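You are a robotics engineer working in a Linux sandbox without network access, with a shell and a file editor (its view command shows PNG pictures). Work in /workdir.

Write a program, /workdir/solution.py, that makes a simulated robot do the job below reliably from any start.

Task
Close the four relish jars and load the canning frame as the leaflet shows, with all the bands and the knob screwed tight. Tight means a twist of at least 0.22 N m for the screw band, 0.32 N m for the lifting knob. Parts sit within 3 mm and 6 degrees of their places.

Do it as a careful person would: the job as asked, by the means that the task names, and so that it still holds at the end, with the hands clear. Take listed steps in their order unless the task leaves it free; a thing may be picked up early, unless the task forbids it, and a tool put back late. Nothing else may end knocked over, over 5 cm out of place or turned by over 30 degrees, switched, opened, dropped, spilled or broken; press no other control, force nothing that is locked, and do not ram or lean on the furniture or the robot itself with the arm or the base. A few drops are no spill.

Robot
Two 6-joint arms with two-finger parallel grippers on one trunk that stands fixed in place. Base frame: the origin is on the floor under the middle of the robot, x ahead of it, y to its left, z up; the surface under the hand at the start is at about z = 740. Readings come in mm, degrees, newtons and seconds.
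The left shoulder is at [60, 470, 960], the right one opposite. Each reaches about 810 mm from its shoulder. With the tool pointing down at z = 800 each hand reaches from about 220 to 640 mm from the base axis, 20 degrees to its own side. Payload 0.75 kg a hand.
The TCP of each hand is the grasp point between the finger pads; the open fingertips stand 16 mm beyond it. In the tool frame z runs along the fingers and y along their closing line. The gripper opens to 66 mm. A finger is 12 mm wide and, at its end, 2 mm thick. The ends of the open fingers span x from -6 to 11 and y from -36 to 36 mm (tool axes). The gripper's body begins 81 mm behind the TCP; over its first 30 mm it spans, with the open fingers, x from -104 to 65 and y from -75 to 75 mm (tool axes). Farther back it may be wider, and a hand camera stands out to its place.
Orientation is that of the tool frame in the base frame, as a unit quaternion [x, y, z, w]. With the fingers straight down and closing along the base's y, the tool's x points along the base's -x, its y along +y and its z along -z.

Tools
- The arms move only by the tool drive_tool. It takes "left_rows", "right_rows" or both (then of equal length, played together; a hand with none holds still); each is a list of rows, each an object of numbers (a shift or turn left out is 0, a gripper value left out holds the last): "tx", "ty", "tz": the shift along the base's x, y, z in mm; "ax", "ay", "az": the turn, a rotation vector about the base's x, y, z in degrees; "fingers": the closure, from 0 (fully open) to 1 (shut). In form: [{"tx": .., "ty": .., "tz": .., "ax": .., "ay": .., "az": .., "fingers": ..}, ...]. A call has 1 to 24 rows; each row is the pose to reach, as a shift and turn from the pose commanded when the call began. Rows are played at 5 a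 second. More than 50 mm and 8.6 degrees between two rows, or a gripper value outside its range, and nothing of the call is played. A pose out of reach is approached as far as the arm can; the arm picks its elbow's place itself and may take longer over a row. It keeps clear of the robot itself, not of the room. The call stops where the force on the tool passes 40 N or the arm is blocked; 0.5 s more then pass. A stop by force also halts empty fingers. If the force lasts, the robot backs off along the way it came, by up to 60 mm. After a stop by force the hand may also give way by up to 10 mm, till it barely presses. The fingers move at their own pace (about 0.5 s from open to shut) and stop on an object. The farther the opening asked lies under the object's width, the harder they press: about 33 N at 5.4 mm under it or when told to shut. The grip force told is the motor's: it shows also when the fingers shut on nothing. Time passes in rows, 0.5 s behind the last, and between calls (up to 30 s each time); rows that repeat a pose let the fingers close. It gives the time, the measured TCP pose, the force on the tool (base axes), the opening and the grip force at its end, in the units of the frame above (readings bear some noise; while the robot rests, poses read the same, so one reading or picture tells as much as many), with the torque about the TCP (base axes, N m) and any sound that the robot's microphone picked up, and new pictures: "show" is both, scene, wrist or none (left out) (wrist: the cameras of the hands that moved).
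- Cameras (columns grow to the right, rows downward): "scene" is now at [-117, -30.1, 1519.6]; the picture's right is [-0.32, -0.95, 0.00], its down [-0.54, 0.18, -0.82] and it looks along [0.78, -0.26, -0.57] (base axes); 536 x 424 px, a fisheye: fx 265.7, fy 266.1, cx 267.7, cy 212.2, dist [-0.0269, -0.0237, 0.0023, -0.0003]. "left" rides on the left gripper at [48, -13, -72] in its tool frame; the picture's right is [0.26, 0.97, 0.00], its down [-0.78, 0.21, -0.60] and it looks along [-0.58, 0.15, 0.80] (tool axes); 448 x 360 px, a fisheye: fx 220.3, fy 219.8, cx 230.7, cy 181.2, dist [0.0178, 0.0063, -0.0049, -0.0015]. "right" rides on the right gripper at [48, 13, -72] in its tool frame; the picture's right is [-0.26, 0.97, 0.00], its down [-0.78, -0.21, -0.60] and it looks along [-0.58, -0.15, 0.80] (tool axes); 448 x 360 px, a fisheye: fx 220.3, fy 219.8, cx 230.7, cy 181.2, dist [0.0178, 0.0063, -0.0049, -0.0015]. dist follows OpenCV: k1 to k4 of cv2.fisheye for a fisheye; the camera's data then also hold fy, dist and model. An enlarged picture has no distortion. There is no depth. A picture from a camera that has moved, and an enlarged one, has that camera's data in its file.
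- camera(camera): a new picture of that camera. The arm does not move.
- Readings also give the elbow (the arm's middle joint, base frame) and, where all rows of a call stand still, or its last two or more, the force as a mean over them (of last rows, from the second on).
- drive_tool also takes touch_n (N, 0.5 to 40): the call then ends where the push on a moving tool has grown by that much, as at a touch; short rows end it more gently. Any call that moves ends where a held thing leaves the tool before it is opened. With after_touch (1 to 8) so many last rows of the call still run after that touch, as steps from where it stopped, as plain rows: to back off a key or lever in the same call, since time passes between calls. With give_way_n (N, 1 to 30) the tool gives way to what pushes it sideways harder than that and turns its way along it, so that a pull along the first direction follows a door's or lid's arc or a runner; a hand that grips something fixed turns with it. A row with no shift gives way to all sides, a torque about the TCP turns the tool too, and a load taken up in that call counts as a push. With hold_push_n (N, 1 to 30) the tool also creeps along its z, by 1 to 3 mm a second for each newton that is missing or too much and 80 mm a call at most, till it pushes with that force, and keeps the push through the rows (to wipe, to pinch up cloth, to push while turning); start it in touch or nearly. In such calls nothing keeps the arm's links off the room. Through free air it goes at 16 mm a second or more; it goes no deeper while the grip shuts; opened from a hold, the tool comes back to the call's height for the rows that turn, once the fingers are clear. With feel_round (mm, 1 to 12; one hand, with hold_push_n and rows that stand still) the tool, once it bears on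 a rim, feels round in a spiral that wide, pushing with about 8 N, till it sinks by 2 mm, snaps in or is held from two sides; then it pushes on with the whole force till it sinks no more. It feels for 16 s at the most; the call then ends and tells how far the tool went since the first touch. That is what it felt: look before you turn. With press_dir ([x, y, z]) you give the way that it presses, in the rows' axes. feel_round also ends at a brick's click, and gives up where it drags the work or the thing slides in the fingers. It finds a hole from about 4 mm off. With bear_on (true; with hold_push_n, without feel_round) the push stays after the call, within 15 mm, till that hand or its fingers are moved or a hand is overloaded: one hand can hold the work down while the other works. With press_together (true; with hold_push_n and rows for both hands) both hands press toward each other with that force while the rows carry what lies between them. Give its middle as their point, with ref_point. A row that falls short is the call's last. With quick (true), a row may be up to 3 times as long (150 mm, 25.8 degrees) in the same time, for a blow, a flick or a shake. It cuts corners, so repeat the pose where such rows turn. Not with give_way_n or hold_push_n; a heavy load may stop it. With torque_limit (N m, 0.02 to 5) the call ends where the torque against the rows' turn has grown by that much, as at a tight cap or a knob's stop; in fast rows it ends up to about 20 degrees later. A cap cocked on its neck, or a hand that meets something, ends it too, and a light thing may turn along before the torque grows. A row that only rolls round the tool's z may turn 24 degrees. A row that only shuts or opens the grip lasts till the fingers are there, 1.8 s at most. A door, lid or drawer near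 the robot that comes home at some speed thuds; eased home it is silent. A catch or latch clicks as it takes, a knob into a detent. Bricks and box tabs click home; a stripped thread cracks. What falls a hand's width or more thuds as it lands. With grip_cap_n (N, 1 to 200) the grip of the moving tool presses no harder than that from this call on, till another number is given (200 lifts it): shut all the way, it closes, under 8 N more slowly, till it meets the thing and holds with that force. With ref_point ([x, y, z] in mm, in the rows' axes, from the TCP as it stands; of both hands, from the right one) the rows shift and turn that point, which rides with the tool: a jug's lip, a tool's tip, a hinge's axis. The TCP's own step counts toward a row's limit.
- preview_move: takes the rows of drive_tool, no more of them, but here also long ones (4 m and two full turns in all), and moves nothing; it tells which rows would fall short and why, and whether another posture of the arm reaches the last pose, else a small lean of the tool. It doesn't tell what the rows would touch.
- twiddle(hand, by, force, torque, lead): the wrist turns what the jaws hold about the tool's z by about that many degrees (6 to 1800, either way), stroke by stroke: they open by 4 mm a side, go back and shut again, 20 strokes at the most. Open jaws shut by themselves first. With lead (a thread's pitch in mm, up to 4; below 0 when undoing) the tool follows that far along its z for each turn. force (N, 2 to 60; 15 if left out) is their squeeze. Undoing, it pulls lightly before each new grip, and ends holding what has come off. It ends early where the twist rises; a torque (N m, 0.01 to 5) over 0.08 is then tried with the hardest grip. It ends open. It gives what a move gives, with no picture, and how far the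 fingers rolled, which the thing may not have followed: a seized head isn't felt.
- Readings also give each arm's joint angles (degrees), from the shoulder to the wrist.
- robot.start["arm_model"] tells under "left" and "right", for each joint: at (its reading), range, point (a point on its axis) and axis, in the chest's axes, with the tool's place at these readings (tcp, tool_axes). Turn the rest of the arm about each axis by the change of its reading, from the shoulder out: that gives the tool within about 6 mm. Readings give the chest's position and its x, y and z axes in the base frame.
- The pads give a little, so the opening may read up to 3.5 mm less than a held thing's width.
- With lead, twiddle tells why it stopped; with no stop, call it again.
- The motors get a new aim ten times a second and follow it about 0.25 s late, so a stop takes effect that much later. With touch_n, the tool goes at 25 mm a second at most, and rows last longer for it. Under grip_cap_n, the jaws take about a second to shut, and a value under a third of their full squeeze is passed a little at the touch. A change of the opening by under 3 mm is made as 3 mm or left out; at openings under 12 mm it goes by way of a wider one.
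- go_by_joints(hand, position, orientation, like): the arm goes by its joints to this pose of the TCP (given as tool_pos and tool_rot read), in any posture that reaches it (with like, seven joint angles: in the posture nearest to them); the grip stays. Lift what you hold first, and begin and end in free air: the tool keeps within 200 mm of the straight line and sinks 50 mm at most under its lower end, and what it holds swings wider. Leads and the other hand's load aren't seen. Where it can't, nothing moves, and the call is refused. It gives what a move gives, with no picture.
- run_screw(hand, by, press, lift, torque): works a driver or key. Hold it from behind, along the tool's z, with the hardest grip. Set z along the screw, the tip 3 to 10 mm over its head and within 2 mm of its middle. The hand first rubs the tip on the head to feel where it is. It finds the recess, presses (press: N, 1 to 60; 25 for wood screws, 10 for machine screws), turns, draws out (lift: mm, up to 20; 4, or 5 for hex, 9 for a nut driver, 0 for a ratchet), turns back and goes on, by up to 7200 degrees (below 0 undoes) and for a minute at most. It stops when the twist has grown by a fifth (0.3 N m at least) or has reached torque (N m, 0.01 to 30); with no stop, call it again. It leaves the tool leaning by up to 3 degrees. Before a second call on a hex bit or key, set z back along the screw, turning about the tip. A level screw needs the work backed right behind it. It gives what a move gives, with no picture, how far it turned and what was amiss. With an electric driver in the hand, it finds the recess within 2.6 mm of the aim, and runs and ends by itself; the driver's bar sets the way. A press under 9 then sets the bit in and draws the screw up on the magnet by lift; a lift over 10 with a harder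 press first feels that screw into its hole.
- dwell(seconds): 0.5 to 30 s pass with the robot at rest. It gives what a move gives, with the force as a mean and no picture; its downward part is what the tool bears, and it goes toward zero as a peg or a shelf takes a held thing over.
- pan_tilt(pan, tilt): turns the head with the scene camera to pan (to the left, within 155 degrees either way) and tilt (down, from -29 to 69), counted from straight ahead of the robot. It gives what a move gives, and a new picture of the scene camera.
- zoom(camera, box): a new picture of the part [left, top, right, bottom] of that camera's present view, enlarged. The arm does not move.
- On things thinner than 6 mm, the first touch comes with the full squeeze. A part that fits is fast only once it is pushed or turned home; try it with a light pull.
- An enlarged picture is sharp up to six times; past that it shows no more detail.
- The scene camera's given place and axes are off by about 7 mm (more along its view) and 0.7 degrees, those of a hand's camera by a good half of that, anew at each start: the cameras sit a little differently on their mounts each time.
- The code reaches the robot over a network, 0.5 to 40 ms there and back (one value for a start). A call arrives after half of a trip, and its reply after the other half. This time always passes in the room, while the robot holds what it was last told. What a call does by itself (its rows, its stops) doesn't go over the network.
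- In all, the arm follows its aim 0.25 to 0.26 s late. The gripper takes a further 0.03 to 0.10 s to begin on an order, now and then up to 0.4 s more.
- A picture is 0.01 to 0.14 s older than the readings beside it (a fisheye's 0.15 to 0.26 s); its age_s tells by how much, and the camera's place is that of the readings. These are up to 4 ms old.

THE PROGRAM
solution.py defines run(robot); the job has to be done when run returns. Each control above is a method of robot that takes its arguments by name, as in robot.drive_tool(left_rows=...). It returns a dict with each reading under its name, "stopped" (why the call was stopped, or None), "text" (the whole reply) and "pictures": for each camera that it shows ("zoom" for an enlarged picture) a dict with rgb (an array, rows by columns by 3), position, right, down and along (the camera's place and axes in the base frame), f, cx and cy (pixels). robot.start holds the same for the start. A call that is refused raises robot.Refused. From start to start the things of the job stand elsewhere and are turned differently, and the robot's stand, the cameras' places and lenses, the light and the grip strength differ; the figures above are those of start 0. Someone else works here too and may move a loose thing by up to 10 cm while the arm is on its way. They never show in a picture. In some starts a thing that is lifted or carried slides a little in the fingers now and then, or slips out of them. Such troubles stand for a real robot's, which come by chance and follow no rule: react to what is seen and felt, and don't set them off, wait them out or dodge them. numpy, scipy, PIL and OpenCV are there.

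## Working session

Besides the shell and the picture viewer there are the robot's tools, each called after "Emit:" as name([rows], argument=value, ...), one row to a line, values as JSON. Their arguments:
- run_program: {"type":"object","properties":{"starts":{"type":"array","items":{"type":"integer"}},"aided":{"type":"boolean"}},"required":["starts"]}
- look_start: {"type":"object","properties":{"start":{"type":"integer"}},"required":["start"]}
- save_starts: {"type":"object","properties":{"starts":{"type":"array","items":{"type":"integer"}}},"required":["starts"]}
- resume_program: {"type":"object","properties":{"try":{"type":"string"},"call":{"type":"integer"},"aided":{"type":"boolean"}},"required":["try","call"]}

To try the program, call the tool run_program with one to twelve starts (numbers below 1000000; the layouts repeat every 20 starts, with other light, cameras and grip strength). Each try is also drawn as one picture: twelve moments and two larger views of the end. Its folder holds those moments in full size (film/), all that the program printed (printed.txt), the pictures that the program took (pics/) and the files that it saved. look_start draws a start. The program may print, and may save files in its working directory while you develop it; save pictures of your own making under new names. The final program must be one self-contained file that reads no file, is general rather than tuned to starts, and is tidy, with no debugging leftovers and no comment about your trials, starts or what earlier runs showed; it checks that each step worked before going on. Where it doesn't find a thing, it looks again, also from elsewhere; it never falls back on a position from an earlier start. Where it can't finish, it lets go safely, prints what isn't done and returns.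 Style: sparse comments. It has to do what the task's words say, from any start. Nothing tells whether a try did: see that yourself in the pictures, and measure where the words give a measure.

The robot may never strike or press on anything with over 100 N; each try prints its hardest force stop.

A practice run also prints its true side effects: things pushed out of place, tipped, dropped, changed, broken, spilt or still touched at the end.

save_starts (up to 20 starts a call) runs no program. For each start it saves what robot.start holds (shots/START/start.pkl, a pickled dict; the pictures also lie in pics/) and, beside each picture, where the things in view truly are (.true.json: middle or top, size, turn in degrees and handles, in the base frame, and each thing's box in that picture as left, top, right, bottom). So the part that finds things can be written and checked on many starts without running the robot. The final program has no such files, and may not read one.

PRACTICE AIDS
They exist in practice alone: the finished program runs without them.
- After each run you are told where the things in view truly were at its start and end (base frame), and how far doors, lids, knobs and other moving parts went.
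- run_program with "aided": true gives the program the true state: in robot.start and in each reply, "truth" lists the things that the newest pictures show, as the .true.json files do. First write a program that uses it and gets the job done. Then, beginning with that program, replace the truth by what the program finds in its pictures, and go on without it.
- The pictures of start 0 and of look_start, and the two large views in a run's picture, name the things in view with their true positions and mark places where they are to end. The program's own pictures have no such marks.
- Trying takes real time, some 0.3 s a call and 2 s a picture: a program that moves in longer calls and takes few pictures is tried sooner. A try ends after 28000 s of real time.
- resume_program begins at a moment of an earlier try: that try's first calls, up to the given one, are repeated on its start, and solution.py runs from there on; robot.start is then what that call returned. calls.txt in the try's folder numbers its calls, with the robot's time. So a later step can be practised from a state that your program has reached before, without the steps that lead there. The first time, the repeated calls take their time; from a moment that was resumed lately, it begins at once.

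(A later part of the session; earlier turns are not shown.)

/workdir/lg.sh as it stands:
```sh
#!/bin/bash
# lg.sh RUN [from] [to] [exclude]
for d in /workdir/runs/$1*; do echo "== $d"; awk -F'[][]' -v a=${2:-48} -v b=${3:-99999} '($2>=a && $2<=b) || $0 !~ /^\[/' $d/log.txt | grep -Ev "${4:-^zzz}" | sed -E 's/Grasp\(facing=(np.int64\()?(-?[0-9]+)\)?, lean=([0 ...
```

View /workdir/tmp/a.png

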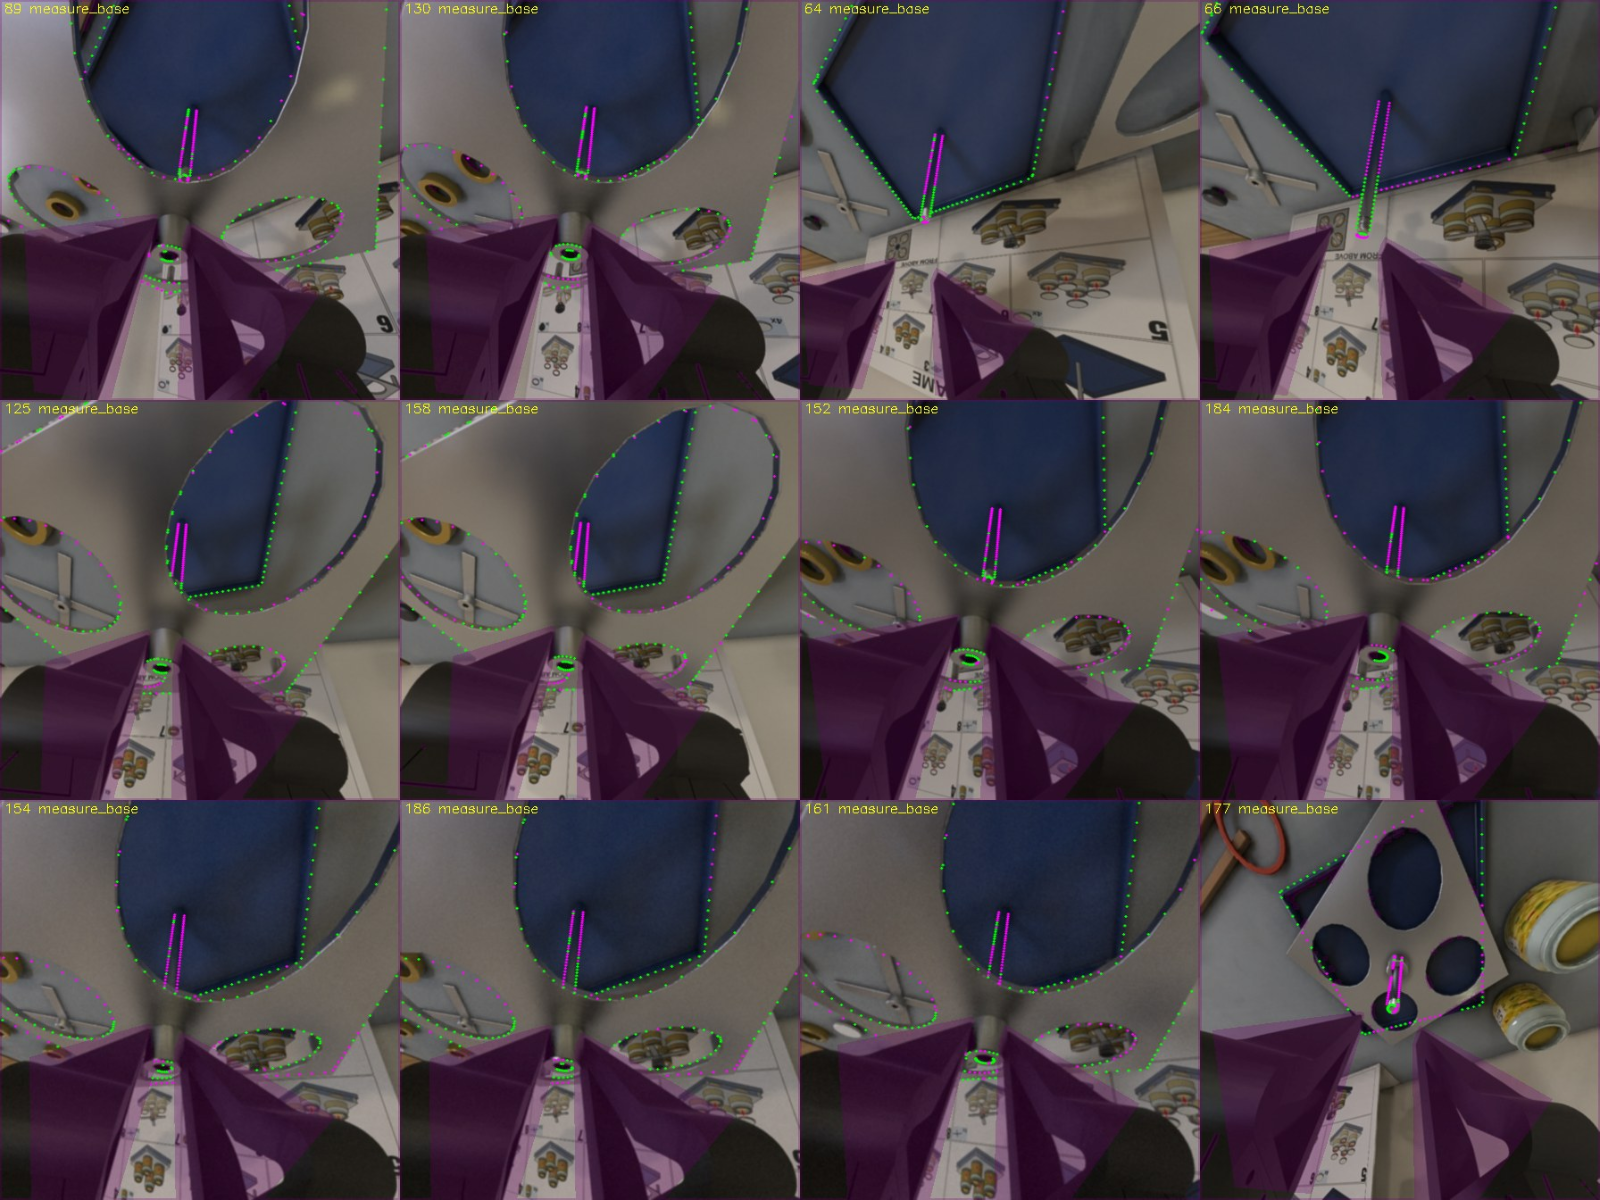

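```bash
cd /workdir && X='dragged|^\[[0-9]+\] (jar|ring|lid|band|cross|knob|rails|base|plate) \[|LEAF|table|JUDGE|stock'; ./lg.sh 063_start3 60 128 "$X" | cut -c1-165;  ./lg.sh 063_start5 60 154 "$X" | cut -c1-165; ./lg.sh 063_start11 60 184 "$X" | cut -c1-165
```

```text
== /workdir/runs/063_start3
[60] CHECKPOINT begun clock 132.4 real 451
[60] drag [616.8 34.1 740. ] [-20. 20. 0.] left G(-45,40,0,0) [array([-20., 20., 0.])]
[63] m base 0.57 [0.4 0. 0.1 0. ] err [-1.3 7.6 0.1] yaw 1.0
[65] m base 0.60 [2.4 1.3 2.2 -0.8] err [0.9 8.5 2.2] yaw 0.2
[76] at grasp base G(-45,40,0,0) [-0.5 -0.1 -0.6] [-3.8 2. 1.1]
[82] m base 0.60 [-0.7 0.6 0.8 1.5] err [0.1 8.8 0.8] yaw 0.7
[82] fetch plate [606.1 249.4 740. ] left True G(-45,30,0,0)
[84] m plate 0.87 [-0.8 -0.3 1.6 0.2] err [-0.7 8.3 1.6] yaw 0.3
[86] m plate 0.77 [0.1 0.3 1.6 0.1] err [-0.5 8.5 1.6] yaw 0.3
[91] at grasp plate G(-45,30,0,0) [-0.8 -0. -1.4] [-1.7 0.5 0.9]
[94] grip plate 0.66 [0.1 0.4 1.6 0.4] err [-0.5 9.4 1.6] yaw 0.3 [20.7 0.4 42.4]
[96] m base 0.46 [-0.9 0.6 -0.3 -0.5] err [-1.2 9. -0.3] yaw 0.1 | held 0.63 [0.6 -0.4 0.1] err [1. 8.3 1.3] tilt 1/1 yaw 1.1
[98] m base 0.41 [0. -0. 0.4 0.1] err [-0.9 8.9 0.4] yaw 0.3 | held 0.69 [0.3 -0.1 -0.2] err [1.5 8.2 0.7] tilt 1/0 yaw 1.1
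[107] peck plate [0. 0.] [-0.1 0.2 70.9] [2.8 -1. 0.1]
[111] home plate [1.2 -1.3 12.5] [-1.7 2.4 7.3]
[113] home plate [3.4 -3.3 12.5] [2.5 -0.3 13.7]
[117] home plate [5. -3.4 12.8] [-0.2 2.3 10.6]
[120] home plate [5.2 -2.6 12.6] [3.4 -2.8 9.3]
[122] home plate [3.3 -1.6 12.7] [-2. 2.5 8.6]
[124] home plate [4. -2.8 12.7] [0.6 -0.4 15.2]
[128] TROUBLE the plate does not go down ['place_plate', 'push_home']
== /workdir/runs/063_start5
[61] CHECKPOINT begun clock 133.4 real 466
[61] drag [582.8 135.8 740. ] [-30. 10. 0.] left G(-30,15,0,0) [array([-30., 10., 0.])]
[64] m base 0.59 [0.4 1. 1.8 -0.2] err [4.2 1.6 1.8] yaw -0.5
[66] m base 0.59 [-0.1 0.1 1.6 0. ] err [4. 1.8 1.6] yaw -0.4
[71] at grasp base G(-30,15,0,0) [-0. 0.5 0.2] [1.5 -1.7 2.1]
[77] m base 0.60 [-0.5 1.5 2. 0.4] err [5.1 1.6 2. ] yaw -0.1
[77] fetch plate [599.5 335.4 740. ] left True G(-15,10,0,0)
[79] m plate 0.92 [0.2 0.6 0.2 0. ] err [5.9 1.8 0.2] yaw -0.1
[81] m plate 0.85 [-0.5 -0.1 0.9 -0.2] err [5.3 1.7 0.9] yaw -0.3
[87] at grasp plate G(-15,10,0,0) [-1.4 0.4 -1.4] [-1.2 0.1 1.3]
[90] grip plate 0.72 [-0.3 0.8 1.2 0.3] err [5.5 2.4 0.8] tilt 1/0 yaw 0.1 [8.2 0.7 47.1]
[92] m base 1.00 [0.1 0.1 1.5 -0.1] err [6.1 1.7 1.5] yaw -0.2 | held 0.81 [0. -0.3 0.3] err [4.6 2.6 2.9] tilt 1/0 yaw -0.1
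[94] m base 0.98 [-0. -0.1 1.6 0. ] err [6.1 1.6 1.6] yaw -0.1 | held 0.84 [0.1 0. -0.1] err [3.9 2.2 2.5] tilt 0/1 yaw -0.0
[98] peck plate [0. 0.] [2. -0.4 87.5] [-1.1 -0.2 9.4]
[103] peck plate [2.8 0. ] [4.2 -1.3 87.6] [1.9 -1.4 11.4]
[109] peck plate [1.4 2.4] [3.3 3.4 87.5] [2.6 -1. 12.8]
[118] peck plate [-1.4 2.4] [-1.4 1.3 78.6] [0.5 -1.3 10.8]
[132] peck plate [-2.8 0. ] [-2.7 0.3 75.2] [0.2 2.3 -0.4]
[137] home plate [0.5 -0.8 8.6] [-4.5 3.7 17.5]
[140] home plate [1.4 -1.8 8.4] [-4. 2.6 5.4]
[142] home plate [2.3 -2.3 8.1] [2.8 -2.8 8.3]
[144] home plate [1.4 -1.4 8. ] [-5.5 3.8 9.5]
[149] home plate [1.7 -3.4 8.3] [5. -6.2 7.5]
[152] home plate [2.8 -7.1 8.1] [5.5 -5.4 7.1]
[154] TROUBLE the plate does not go down ['place_plate', 'push_home']
== /workdir/runs/063_start11
[60] CHECKPOINT begun clock 130.1 real 411
[60] drag [494.8 -31.7 740. ] [-50. 50. 0.] right G(45,15,0,0) [array([-50., 50., 0.])]
[63] m base 0.64 [-0.9 0.3 2.2 -0.1] err [-4.1 -0.7 2.2] yaw -0.3
[65] m base 0.60 [0. 0.1 1.9 -0.1] err [-4.2 -0.6 1.9] yaw -0.4
[71] at grasp base G(45,15,0,0) [-1. -0.6 -1.2] [-3.1 -3.8 -0.4]
[78] m base 0.66 [-2.2 -0.2 4.3 -0.2] err [-4.3 -0.2 4.3] yaw 0.4
[78] fetch plate [490.9 206. 740. ] left True G(-45,10,0,0)
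[83] m plate 0.94 [0.2 0.4 0.1 0.3] err [-2.9 4.7 0.1] yaw 0.1
[85] m plate 0.82 [0.3 -0.1 0.6 0. ] err [-2.5 4.6 0.6] yaw 0.2
[90] at grasp plate G(-45,10,0,0) [-0.3 -0.3 0.1] [1.5 -0.8 0.7]
[93] grip plate 0.70 [0.2 -0.5 1.2 0.3] err [-2.2 4.8 0.8] yaw 0.3 [9.1 -0.3 48.3]
[95] m base 0.54 [2.5 3. 0. -0.1] err [-4.7 5. 0. ] yaw 0.2 | held 0.71 [0.2 0.1 0.3] err [-1.6 3.6 0.1] tilt 1/1 yaw 0.5
[97] m base 0.62 [0.3 0.1 0.3 0.1] err [-4.4 5.1 0.3] yaw 0.3 | held 0.69 [-0.4 0.4 0.1] err [-2.3 4.3 -0.3] yaw -0.3
[105] peck plate [0. 0.] [1. -0.3 76.3] [1.1 1.1 7.7]
[108] peck plate [2.8 0. ] [4.5 0. 85.1] [3. -4.6 7.9]
[117] peck plate [1.4 2.4] [1. 1.6 76.3] [1.9 -3.9 5.7]
[129] peck plate [-1.4 2.4] [-0.8 2.1 73.7] [0.1 1.8 -0.8]
[134] home plate [1.3 -0.8 10.7] [-0.8 3.7 17.8]
[140] home plate [1.7 -1. 9.6] [0.1 1.4 16.9]
[144] home plate [2.7 -1.3 8.1] [1.4 -1.6 14.9]
[147] home plate [-0.5 4.1 -4.6] [-1.5 0.7 -1. ]
[150] m plate 0.98 [-3.2 -2.4 -5.4 10.6] err [-2.1 4.8 0.6] yaw -0.3
[150] sits plate [-1.8 1.1 -4.6] [0.2 -0.1]
[150] plate yaw 12.34
[150] TROUBLE the plate does not sit as it should ['check_plate', 'detach']
[157] drag [440.1 25.5 740. ] [30. 240. 0.] left G(-45,10,0,0) [array([30., 240., 0.])]
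[160] m base 0.73 [-1.8 1.2 0.2 0.2] err [-2.4 4.8 0.2] yaw -0.5
[162] m base 0.70 [0.2 0.5 0.1 0.2] err [-2.4 5.4 0.1] yaw -0.3
[168] at grasp base G(-45,10,0,0) [0.1 0. 0.3] [0.2 -1.9 1.9]
[177] m base 0.37 [3.3 -4.2 -0.8 -7.8] err [-3.9 3.3 -0.8] yaw -0.1
[177] TROUBLE the base is not where it was ['place_plate', 'drag', 'look_at_frame', 'look']
[184] TROUBLE no base is to be seen ['place_plate', 'drag', 'drag_plan', 'one']
[184] CHECKPOINT end clock 275.2 real 606
```

```bash
cd /workdir && ls runs/063_start11/pics | sed -n '30,60p' | tr '\n' ' '; ls runs/063_start3/pics | tr '\n' ' ' | cut -c1-1500; ls runs/063_start3/film
```

```text
024_right.png 026_right.json 026_right.png 027_zoom.json 027_zoom.png 034_left.json 034_left.png 037_left.json 037_left.png 038_zoom.json 038_zoom.png 040_left.json 040_left.png 043_left.json 043_left.png 044_zoom.json 044_zoom.png 046_left.json 046_left.png 049_left.json 049_left.png 050_zoom.json 050_zoom.png 070_zoom.json 070_zoom.png 071_zoom.json 071_zoom.png 072_zoom.json 072_zoom.png 073_zoom.json 073_zoom.png 000_left.json 000_left.png 000_right.json 000_right.png 000_scene.json 000_scene.png 004_scene.json 004_scene.png 005_zoom.json 005_zoom.png 006_zoom.json 006_zoom.png 007_zoom.json 007_zoom.png 008_zoom.json 008_zoom.png 012_right.json 012_right.png 014_right.json 014_right.png 015_zoom.json 015_zoom.png 018_right.json 018_right.png 020_right.json 020_right.png 021_zoom.json 021_zoom.png 024_right.json 024_right.png 026_right.json 026_right.png 027_zoom.json 027_zoom.png 034_left.json 034_left.png 037_left.json 037_left.png 038_zoom.json 038_zoom.png 040_left.json 040_left.png 043_left.json 043_left.png 044_zoom.json 044_zoom.png 046_left.json 046_left.png 049_left.json 049_left.png 050_zoom.json 050_zoom.png 070_zoom.json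 070_zoom.png 071_zoom.json 071_zoom.png 072_zoom.json 072_zoom.png 073_zoom.json 073_zoom.png 074_zoom.json 074_zoom.png 078_zoom.json 078_zoom.png 080_zoom.json 080_zoom.png 099_zoom.json 099_zoom.png 101_zoom.json 101_zoom.png 103_zoom.json 103_zoom.png 112_zoom.json 112_zoom.png 114_zoom.json 114_zoom.png 117_zoom.json 117_zoom.png 164_zoom.json 164_zoom.png 165_zoom.json 165_zoom.png 166_zoom.json 166_zoom.png 167_zoom.json 167_zoom.png 171_zoom.json 171_zoom.png 173_zoom.json 173_zoom.png 182_zoom.json 182_zoom.png 185_zoom.json 185_zoom.png 187_zoom.json 187_zoom.png 199_zoom.json 199_zoom.png 200_zoom.json 200_zoom.png 201_zoom.json 201_zoom.png 202_zoom.json 202_zoom.png 205_zoom.json 205_zoom.png 208_zoom.json 208_zoom.png 217_zoom.json 217_zoom.p
00_0s.png
01_39s.png
02_67s.png
03_84s.png
04_117s.png
05_140s.png
06_175s.png
07_208s.png
08_246s.png
09_290s.png
10_357s.png
11_400s.png
```

```bash
cd /workdir && python - <<'E'
import cv2,numpy as np,glob
p='/workdir/runs/063_start3/pics/'
fs=[p+'099_zoom.png',p+'103_zoom.png',p+'112_zoom.png']+sorted(glob.glob('/workdir/runs/063_start11/pics/*zoom.png'))[-8:-7]+sorted(glob.glob('/workdir/runs/063_start11/pics/*zoom.png'))[-12:-11]+sorted(glob.glob('/workdir/runs/063_start1/pics/*zoom.png'))[-1:]
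ims=[cv2.resize(cv2.imread(f),(600,600),interpolation=cv2.INTER_CUBIC) for f in fs]
cv2.imwrite('/workdir/tmp/a.png',np.clip(np.vstack([np.hstack(ims[:3]),np.hstack(ims[3:])])*1.4,0,255).astype(np.uint8))
E
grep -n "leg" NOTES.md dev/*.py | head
```

```text
(no output)
```

View /workdir/tmp/a.png

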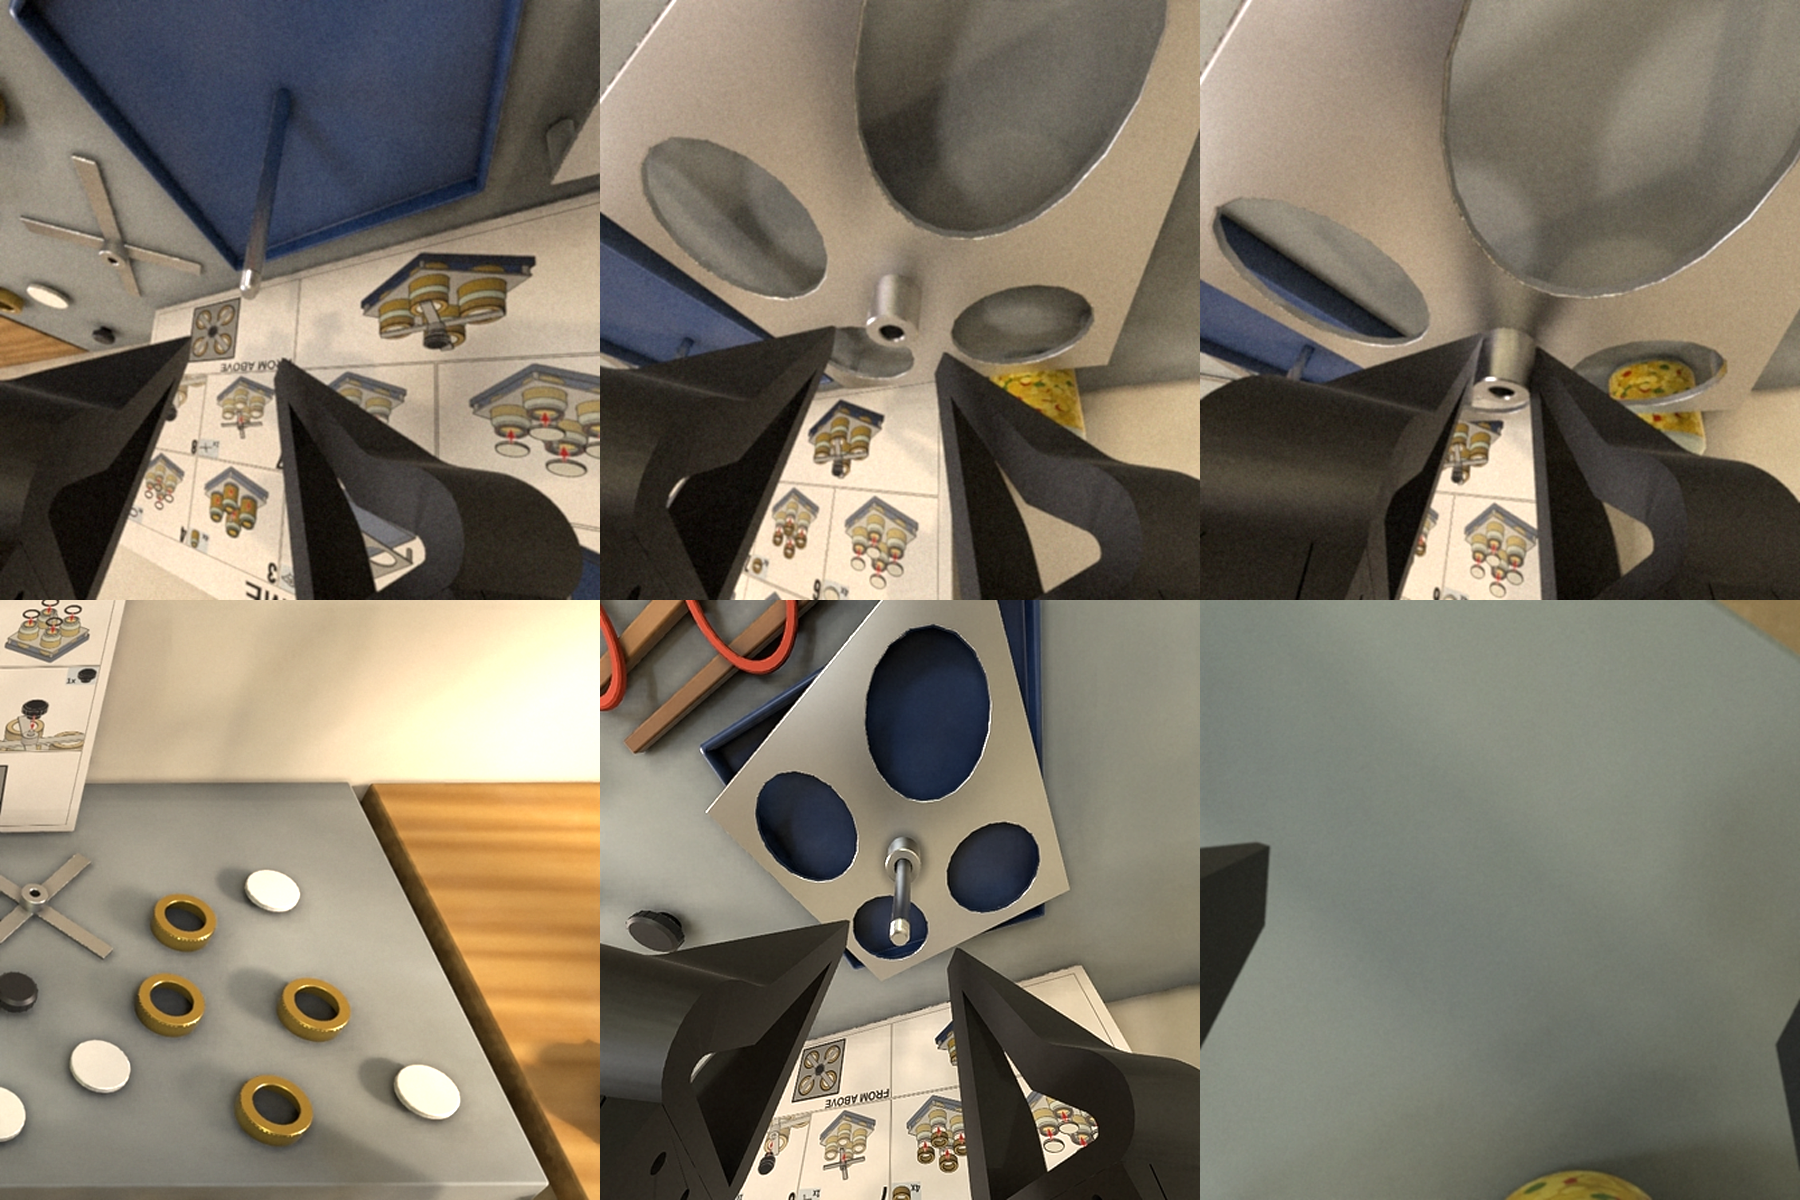

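```bash
cd /workdir && ls pics tmp | head -40 | tr '\n' ' '; python - <<'E'
import cv2,numpy as np,glob
a=cv2.imread('/workdir/runs/063_start11/pics/006_zoom.png'); b=cv2.imread('/workdir/runs/063_start11/pics/005_zoom.png'); c=cv2.imread(sorted(glob.glob('/workdir/runs/063_start11/pics/*zoom.png'))[-10]);print(a.shape)
ims=[cv2.resize(x,(800,800),interpolation=cv2.INTER_CUBIC) for x in (a,c)]
cv2.imwrite('/workdir/tmp/a.png',np.hstack(ims))
E
```

```text
pics:  tmp: a.png an.py an2.py b.png cal8.pkl d1.pkl d1.py d2.py d3.py d4.py lay0a.png lay0b.png lay10a.png lay10b.png lay11a.png lay11b.png lay12a.png lay12b.png lay13a.png lay13b.png lay14a.png lay14b.png lay15a.png lay15b.png lay16a.png lay16b.png lay17a.png lay17b.png lay18a.png lay18b.png lay19a.png lay19b.png lay1a.png lay1b.png lay2a.png lay2b.png lay3a.png (536, 536, 3)
```

View /workdir/tmp/a.png

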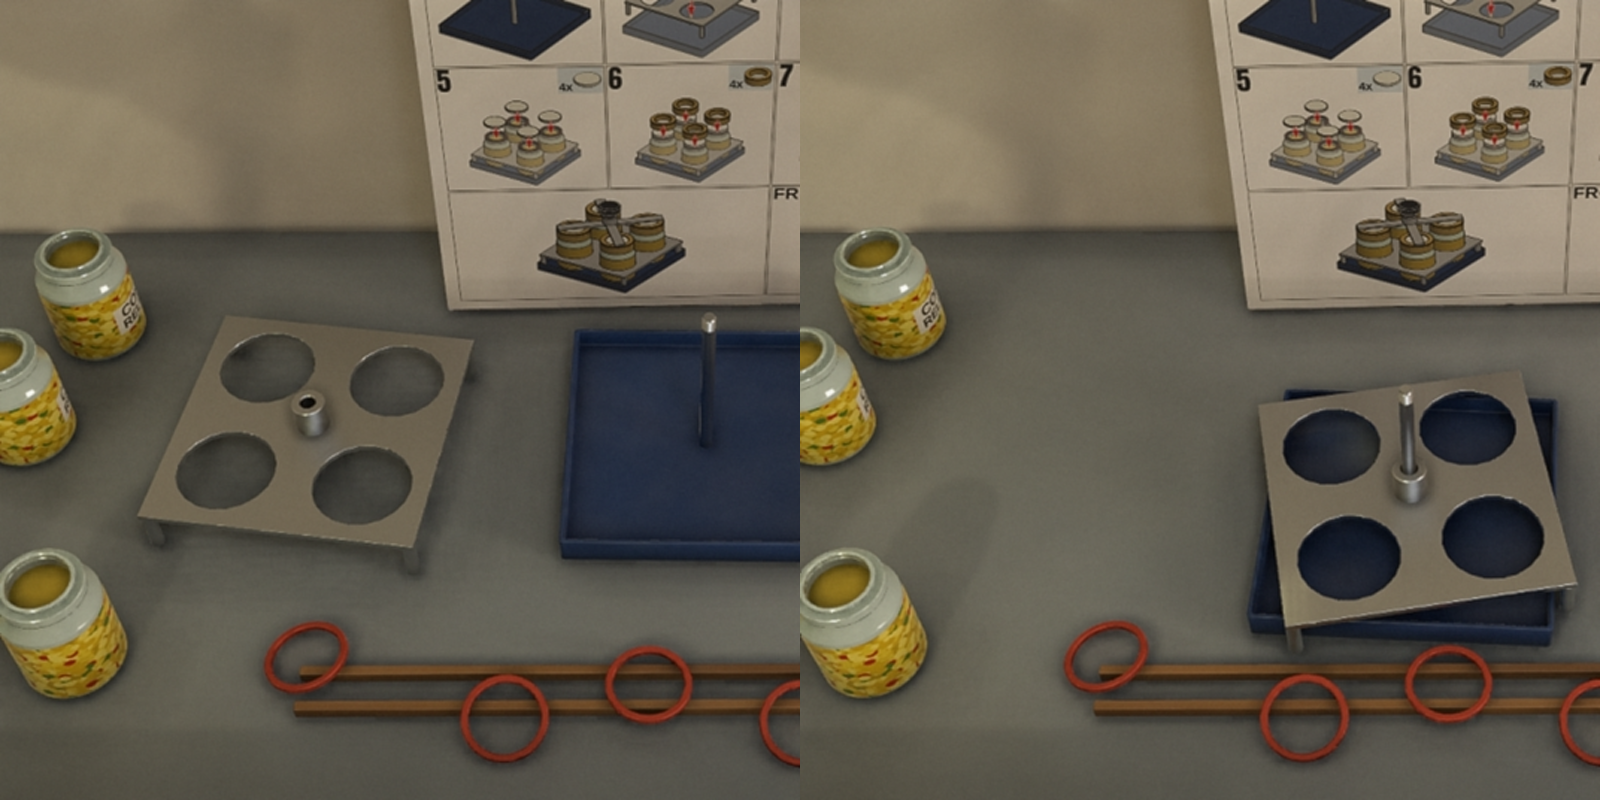

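```bash
cd /workdir; ls; wc -l src/*.py dev/*.py; nproc; free -g
```

```text
__pycache__
allmock.sh
dbg.py
dev
ed.py
last.sh
lg.sh
mk.sh
pics
runs
shots
solution.py
src
start0
tmp
tr.py
    99 src/a_geom.py
   205 src/b_shapes.py
   259 src/c_vision.py
   295 src/d_arm.py
   280 src/e_bench.py
   309 src/f_handle.py
   483 src/g_job.py
    16 dev/an8.py
    38 dev/an8b.py
    31 dev/an8c.py
    18 dev/an8d.py
    15 dev/an8e.py
   113 dev/devlib.py
   170 dev/devlib_old.py
    32 dev/dims.py
    12 dev/dump.py
    35 dev/e1.py
    23 dev/e10.py
    11 dev/e11.py
    22 dev/e12.py
    12 dev/e13.py
     6 dev/e14.py
    28 dev/e15.py
    23 dev/e16.py
    19 dev/e17.py
    19 dev/e18.py
    17 dev/e19.py
    36 dev/e2.py
    17 dev/e20.py
    17 dev/e21.py
    19 dev/e22.py
    33 dev/e3.py
    34 dev/e4.py
    39 dev/e5.py
     3 dev/e6.py
    14 dev/e7.py
    15 dev/e8.py
    18 dev/e9.py
    22 dev/kin0.py
    64 dev/lib0.py
     3 dev/load.py
    85 dev/mock.py
    10 dev/mont.py
    13 dev/plot.py
    22 dev/stats.py
    16 dev/t_find.py
    25 dev/tiles.py
    43 dev/util.py
    21 dev/vw.py
     3 dev/x1.py
  3162 total
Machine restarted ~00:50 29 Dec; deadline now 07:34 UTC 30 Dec
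Knob: catch at underside z115.4 (118.6 on tip), ~1760deg to seat, grip holds >0.63Nm; eccentric grip drags frame (059 ck s4 1740, end 1744)
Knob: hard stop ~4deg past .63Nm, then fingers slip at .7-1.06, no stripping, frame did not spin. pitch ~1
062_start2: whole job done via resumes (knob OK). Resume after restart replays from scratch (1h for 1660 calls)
2
               total        used        free      shared  buff/cache   available
Mem:               3           0           3           0           0           3
Swap:              0           0           0
```

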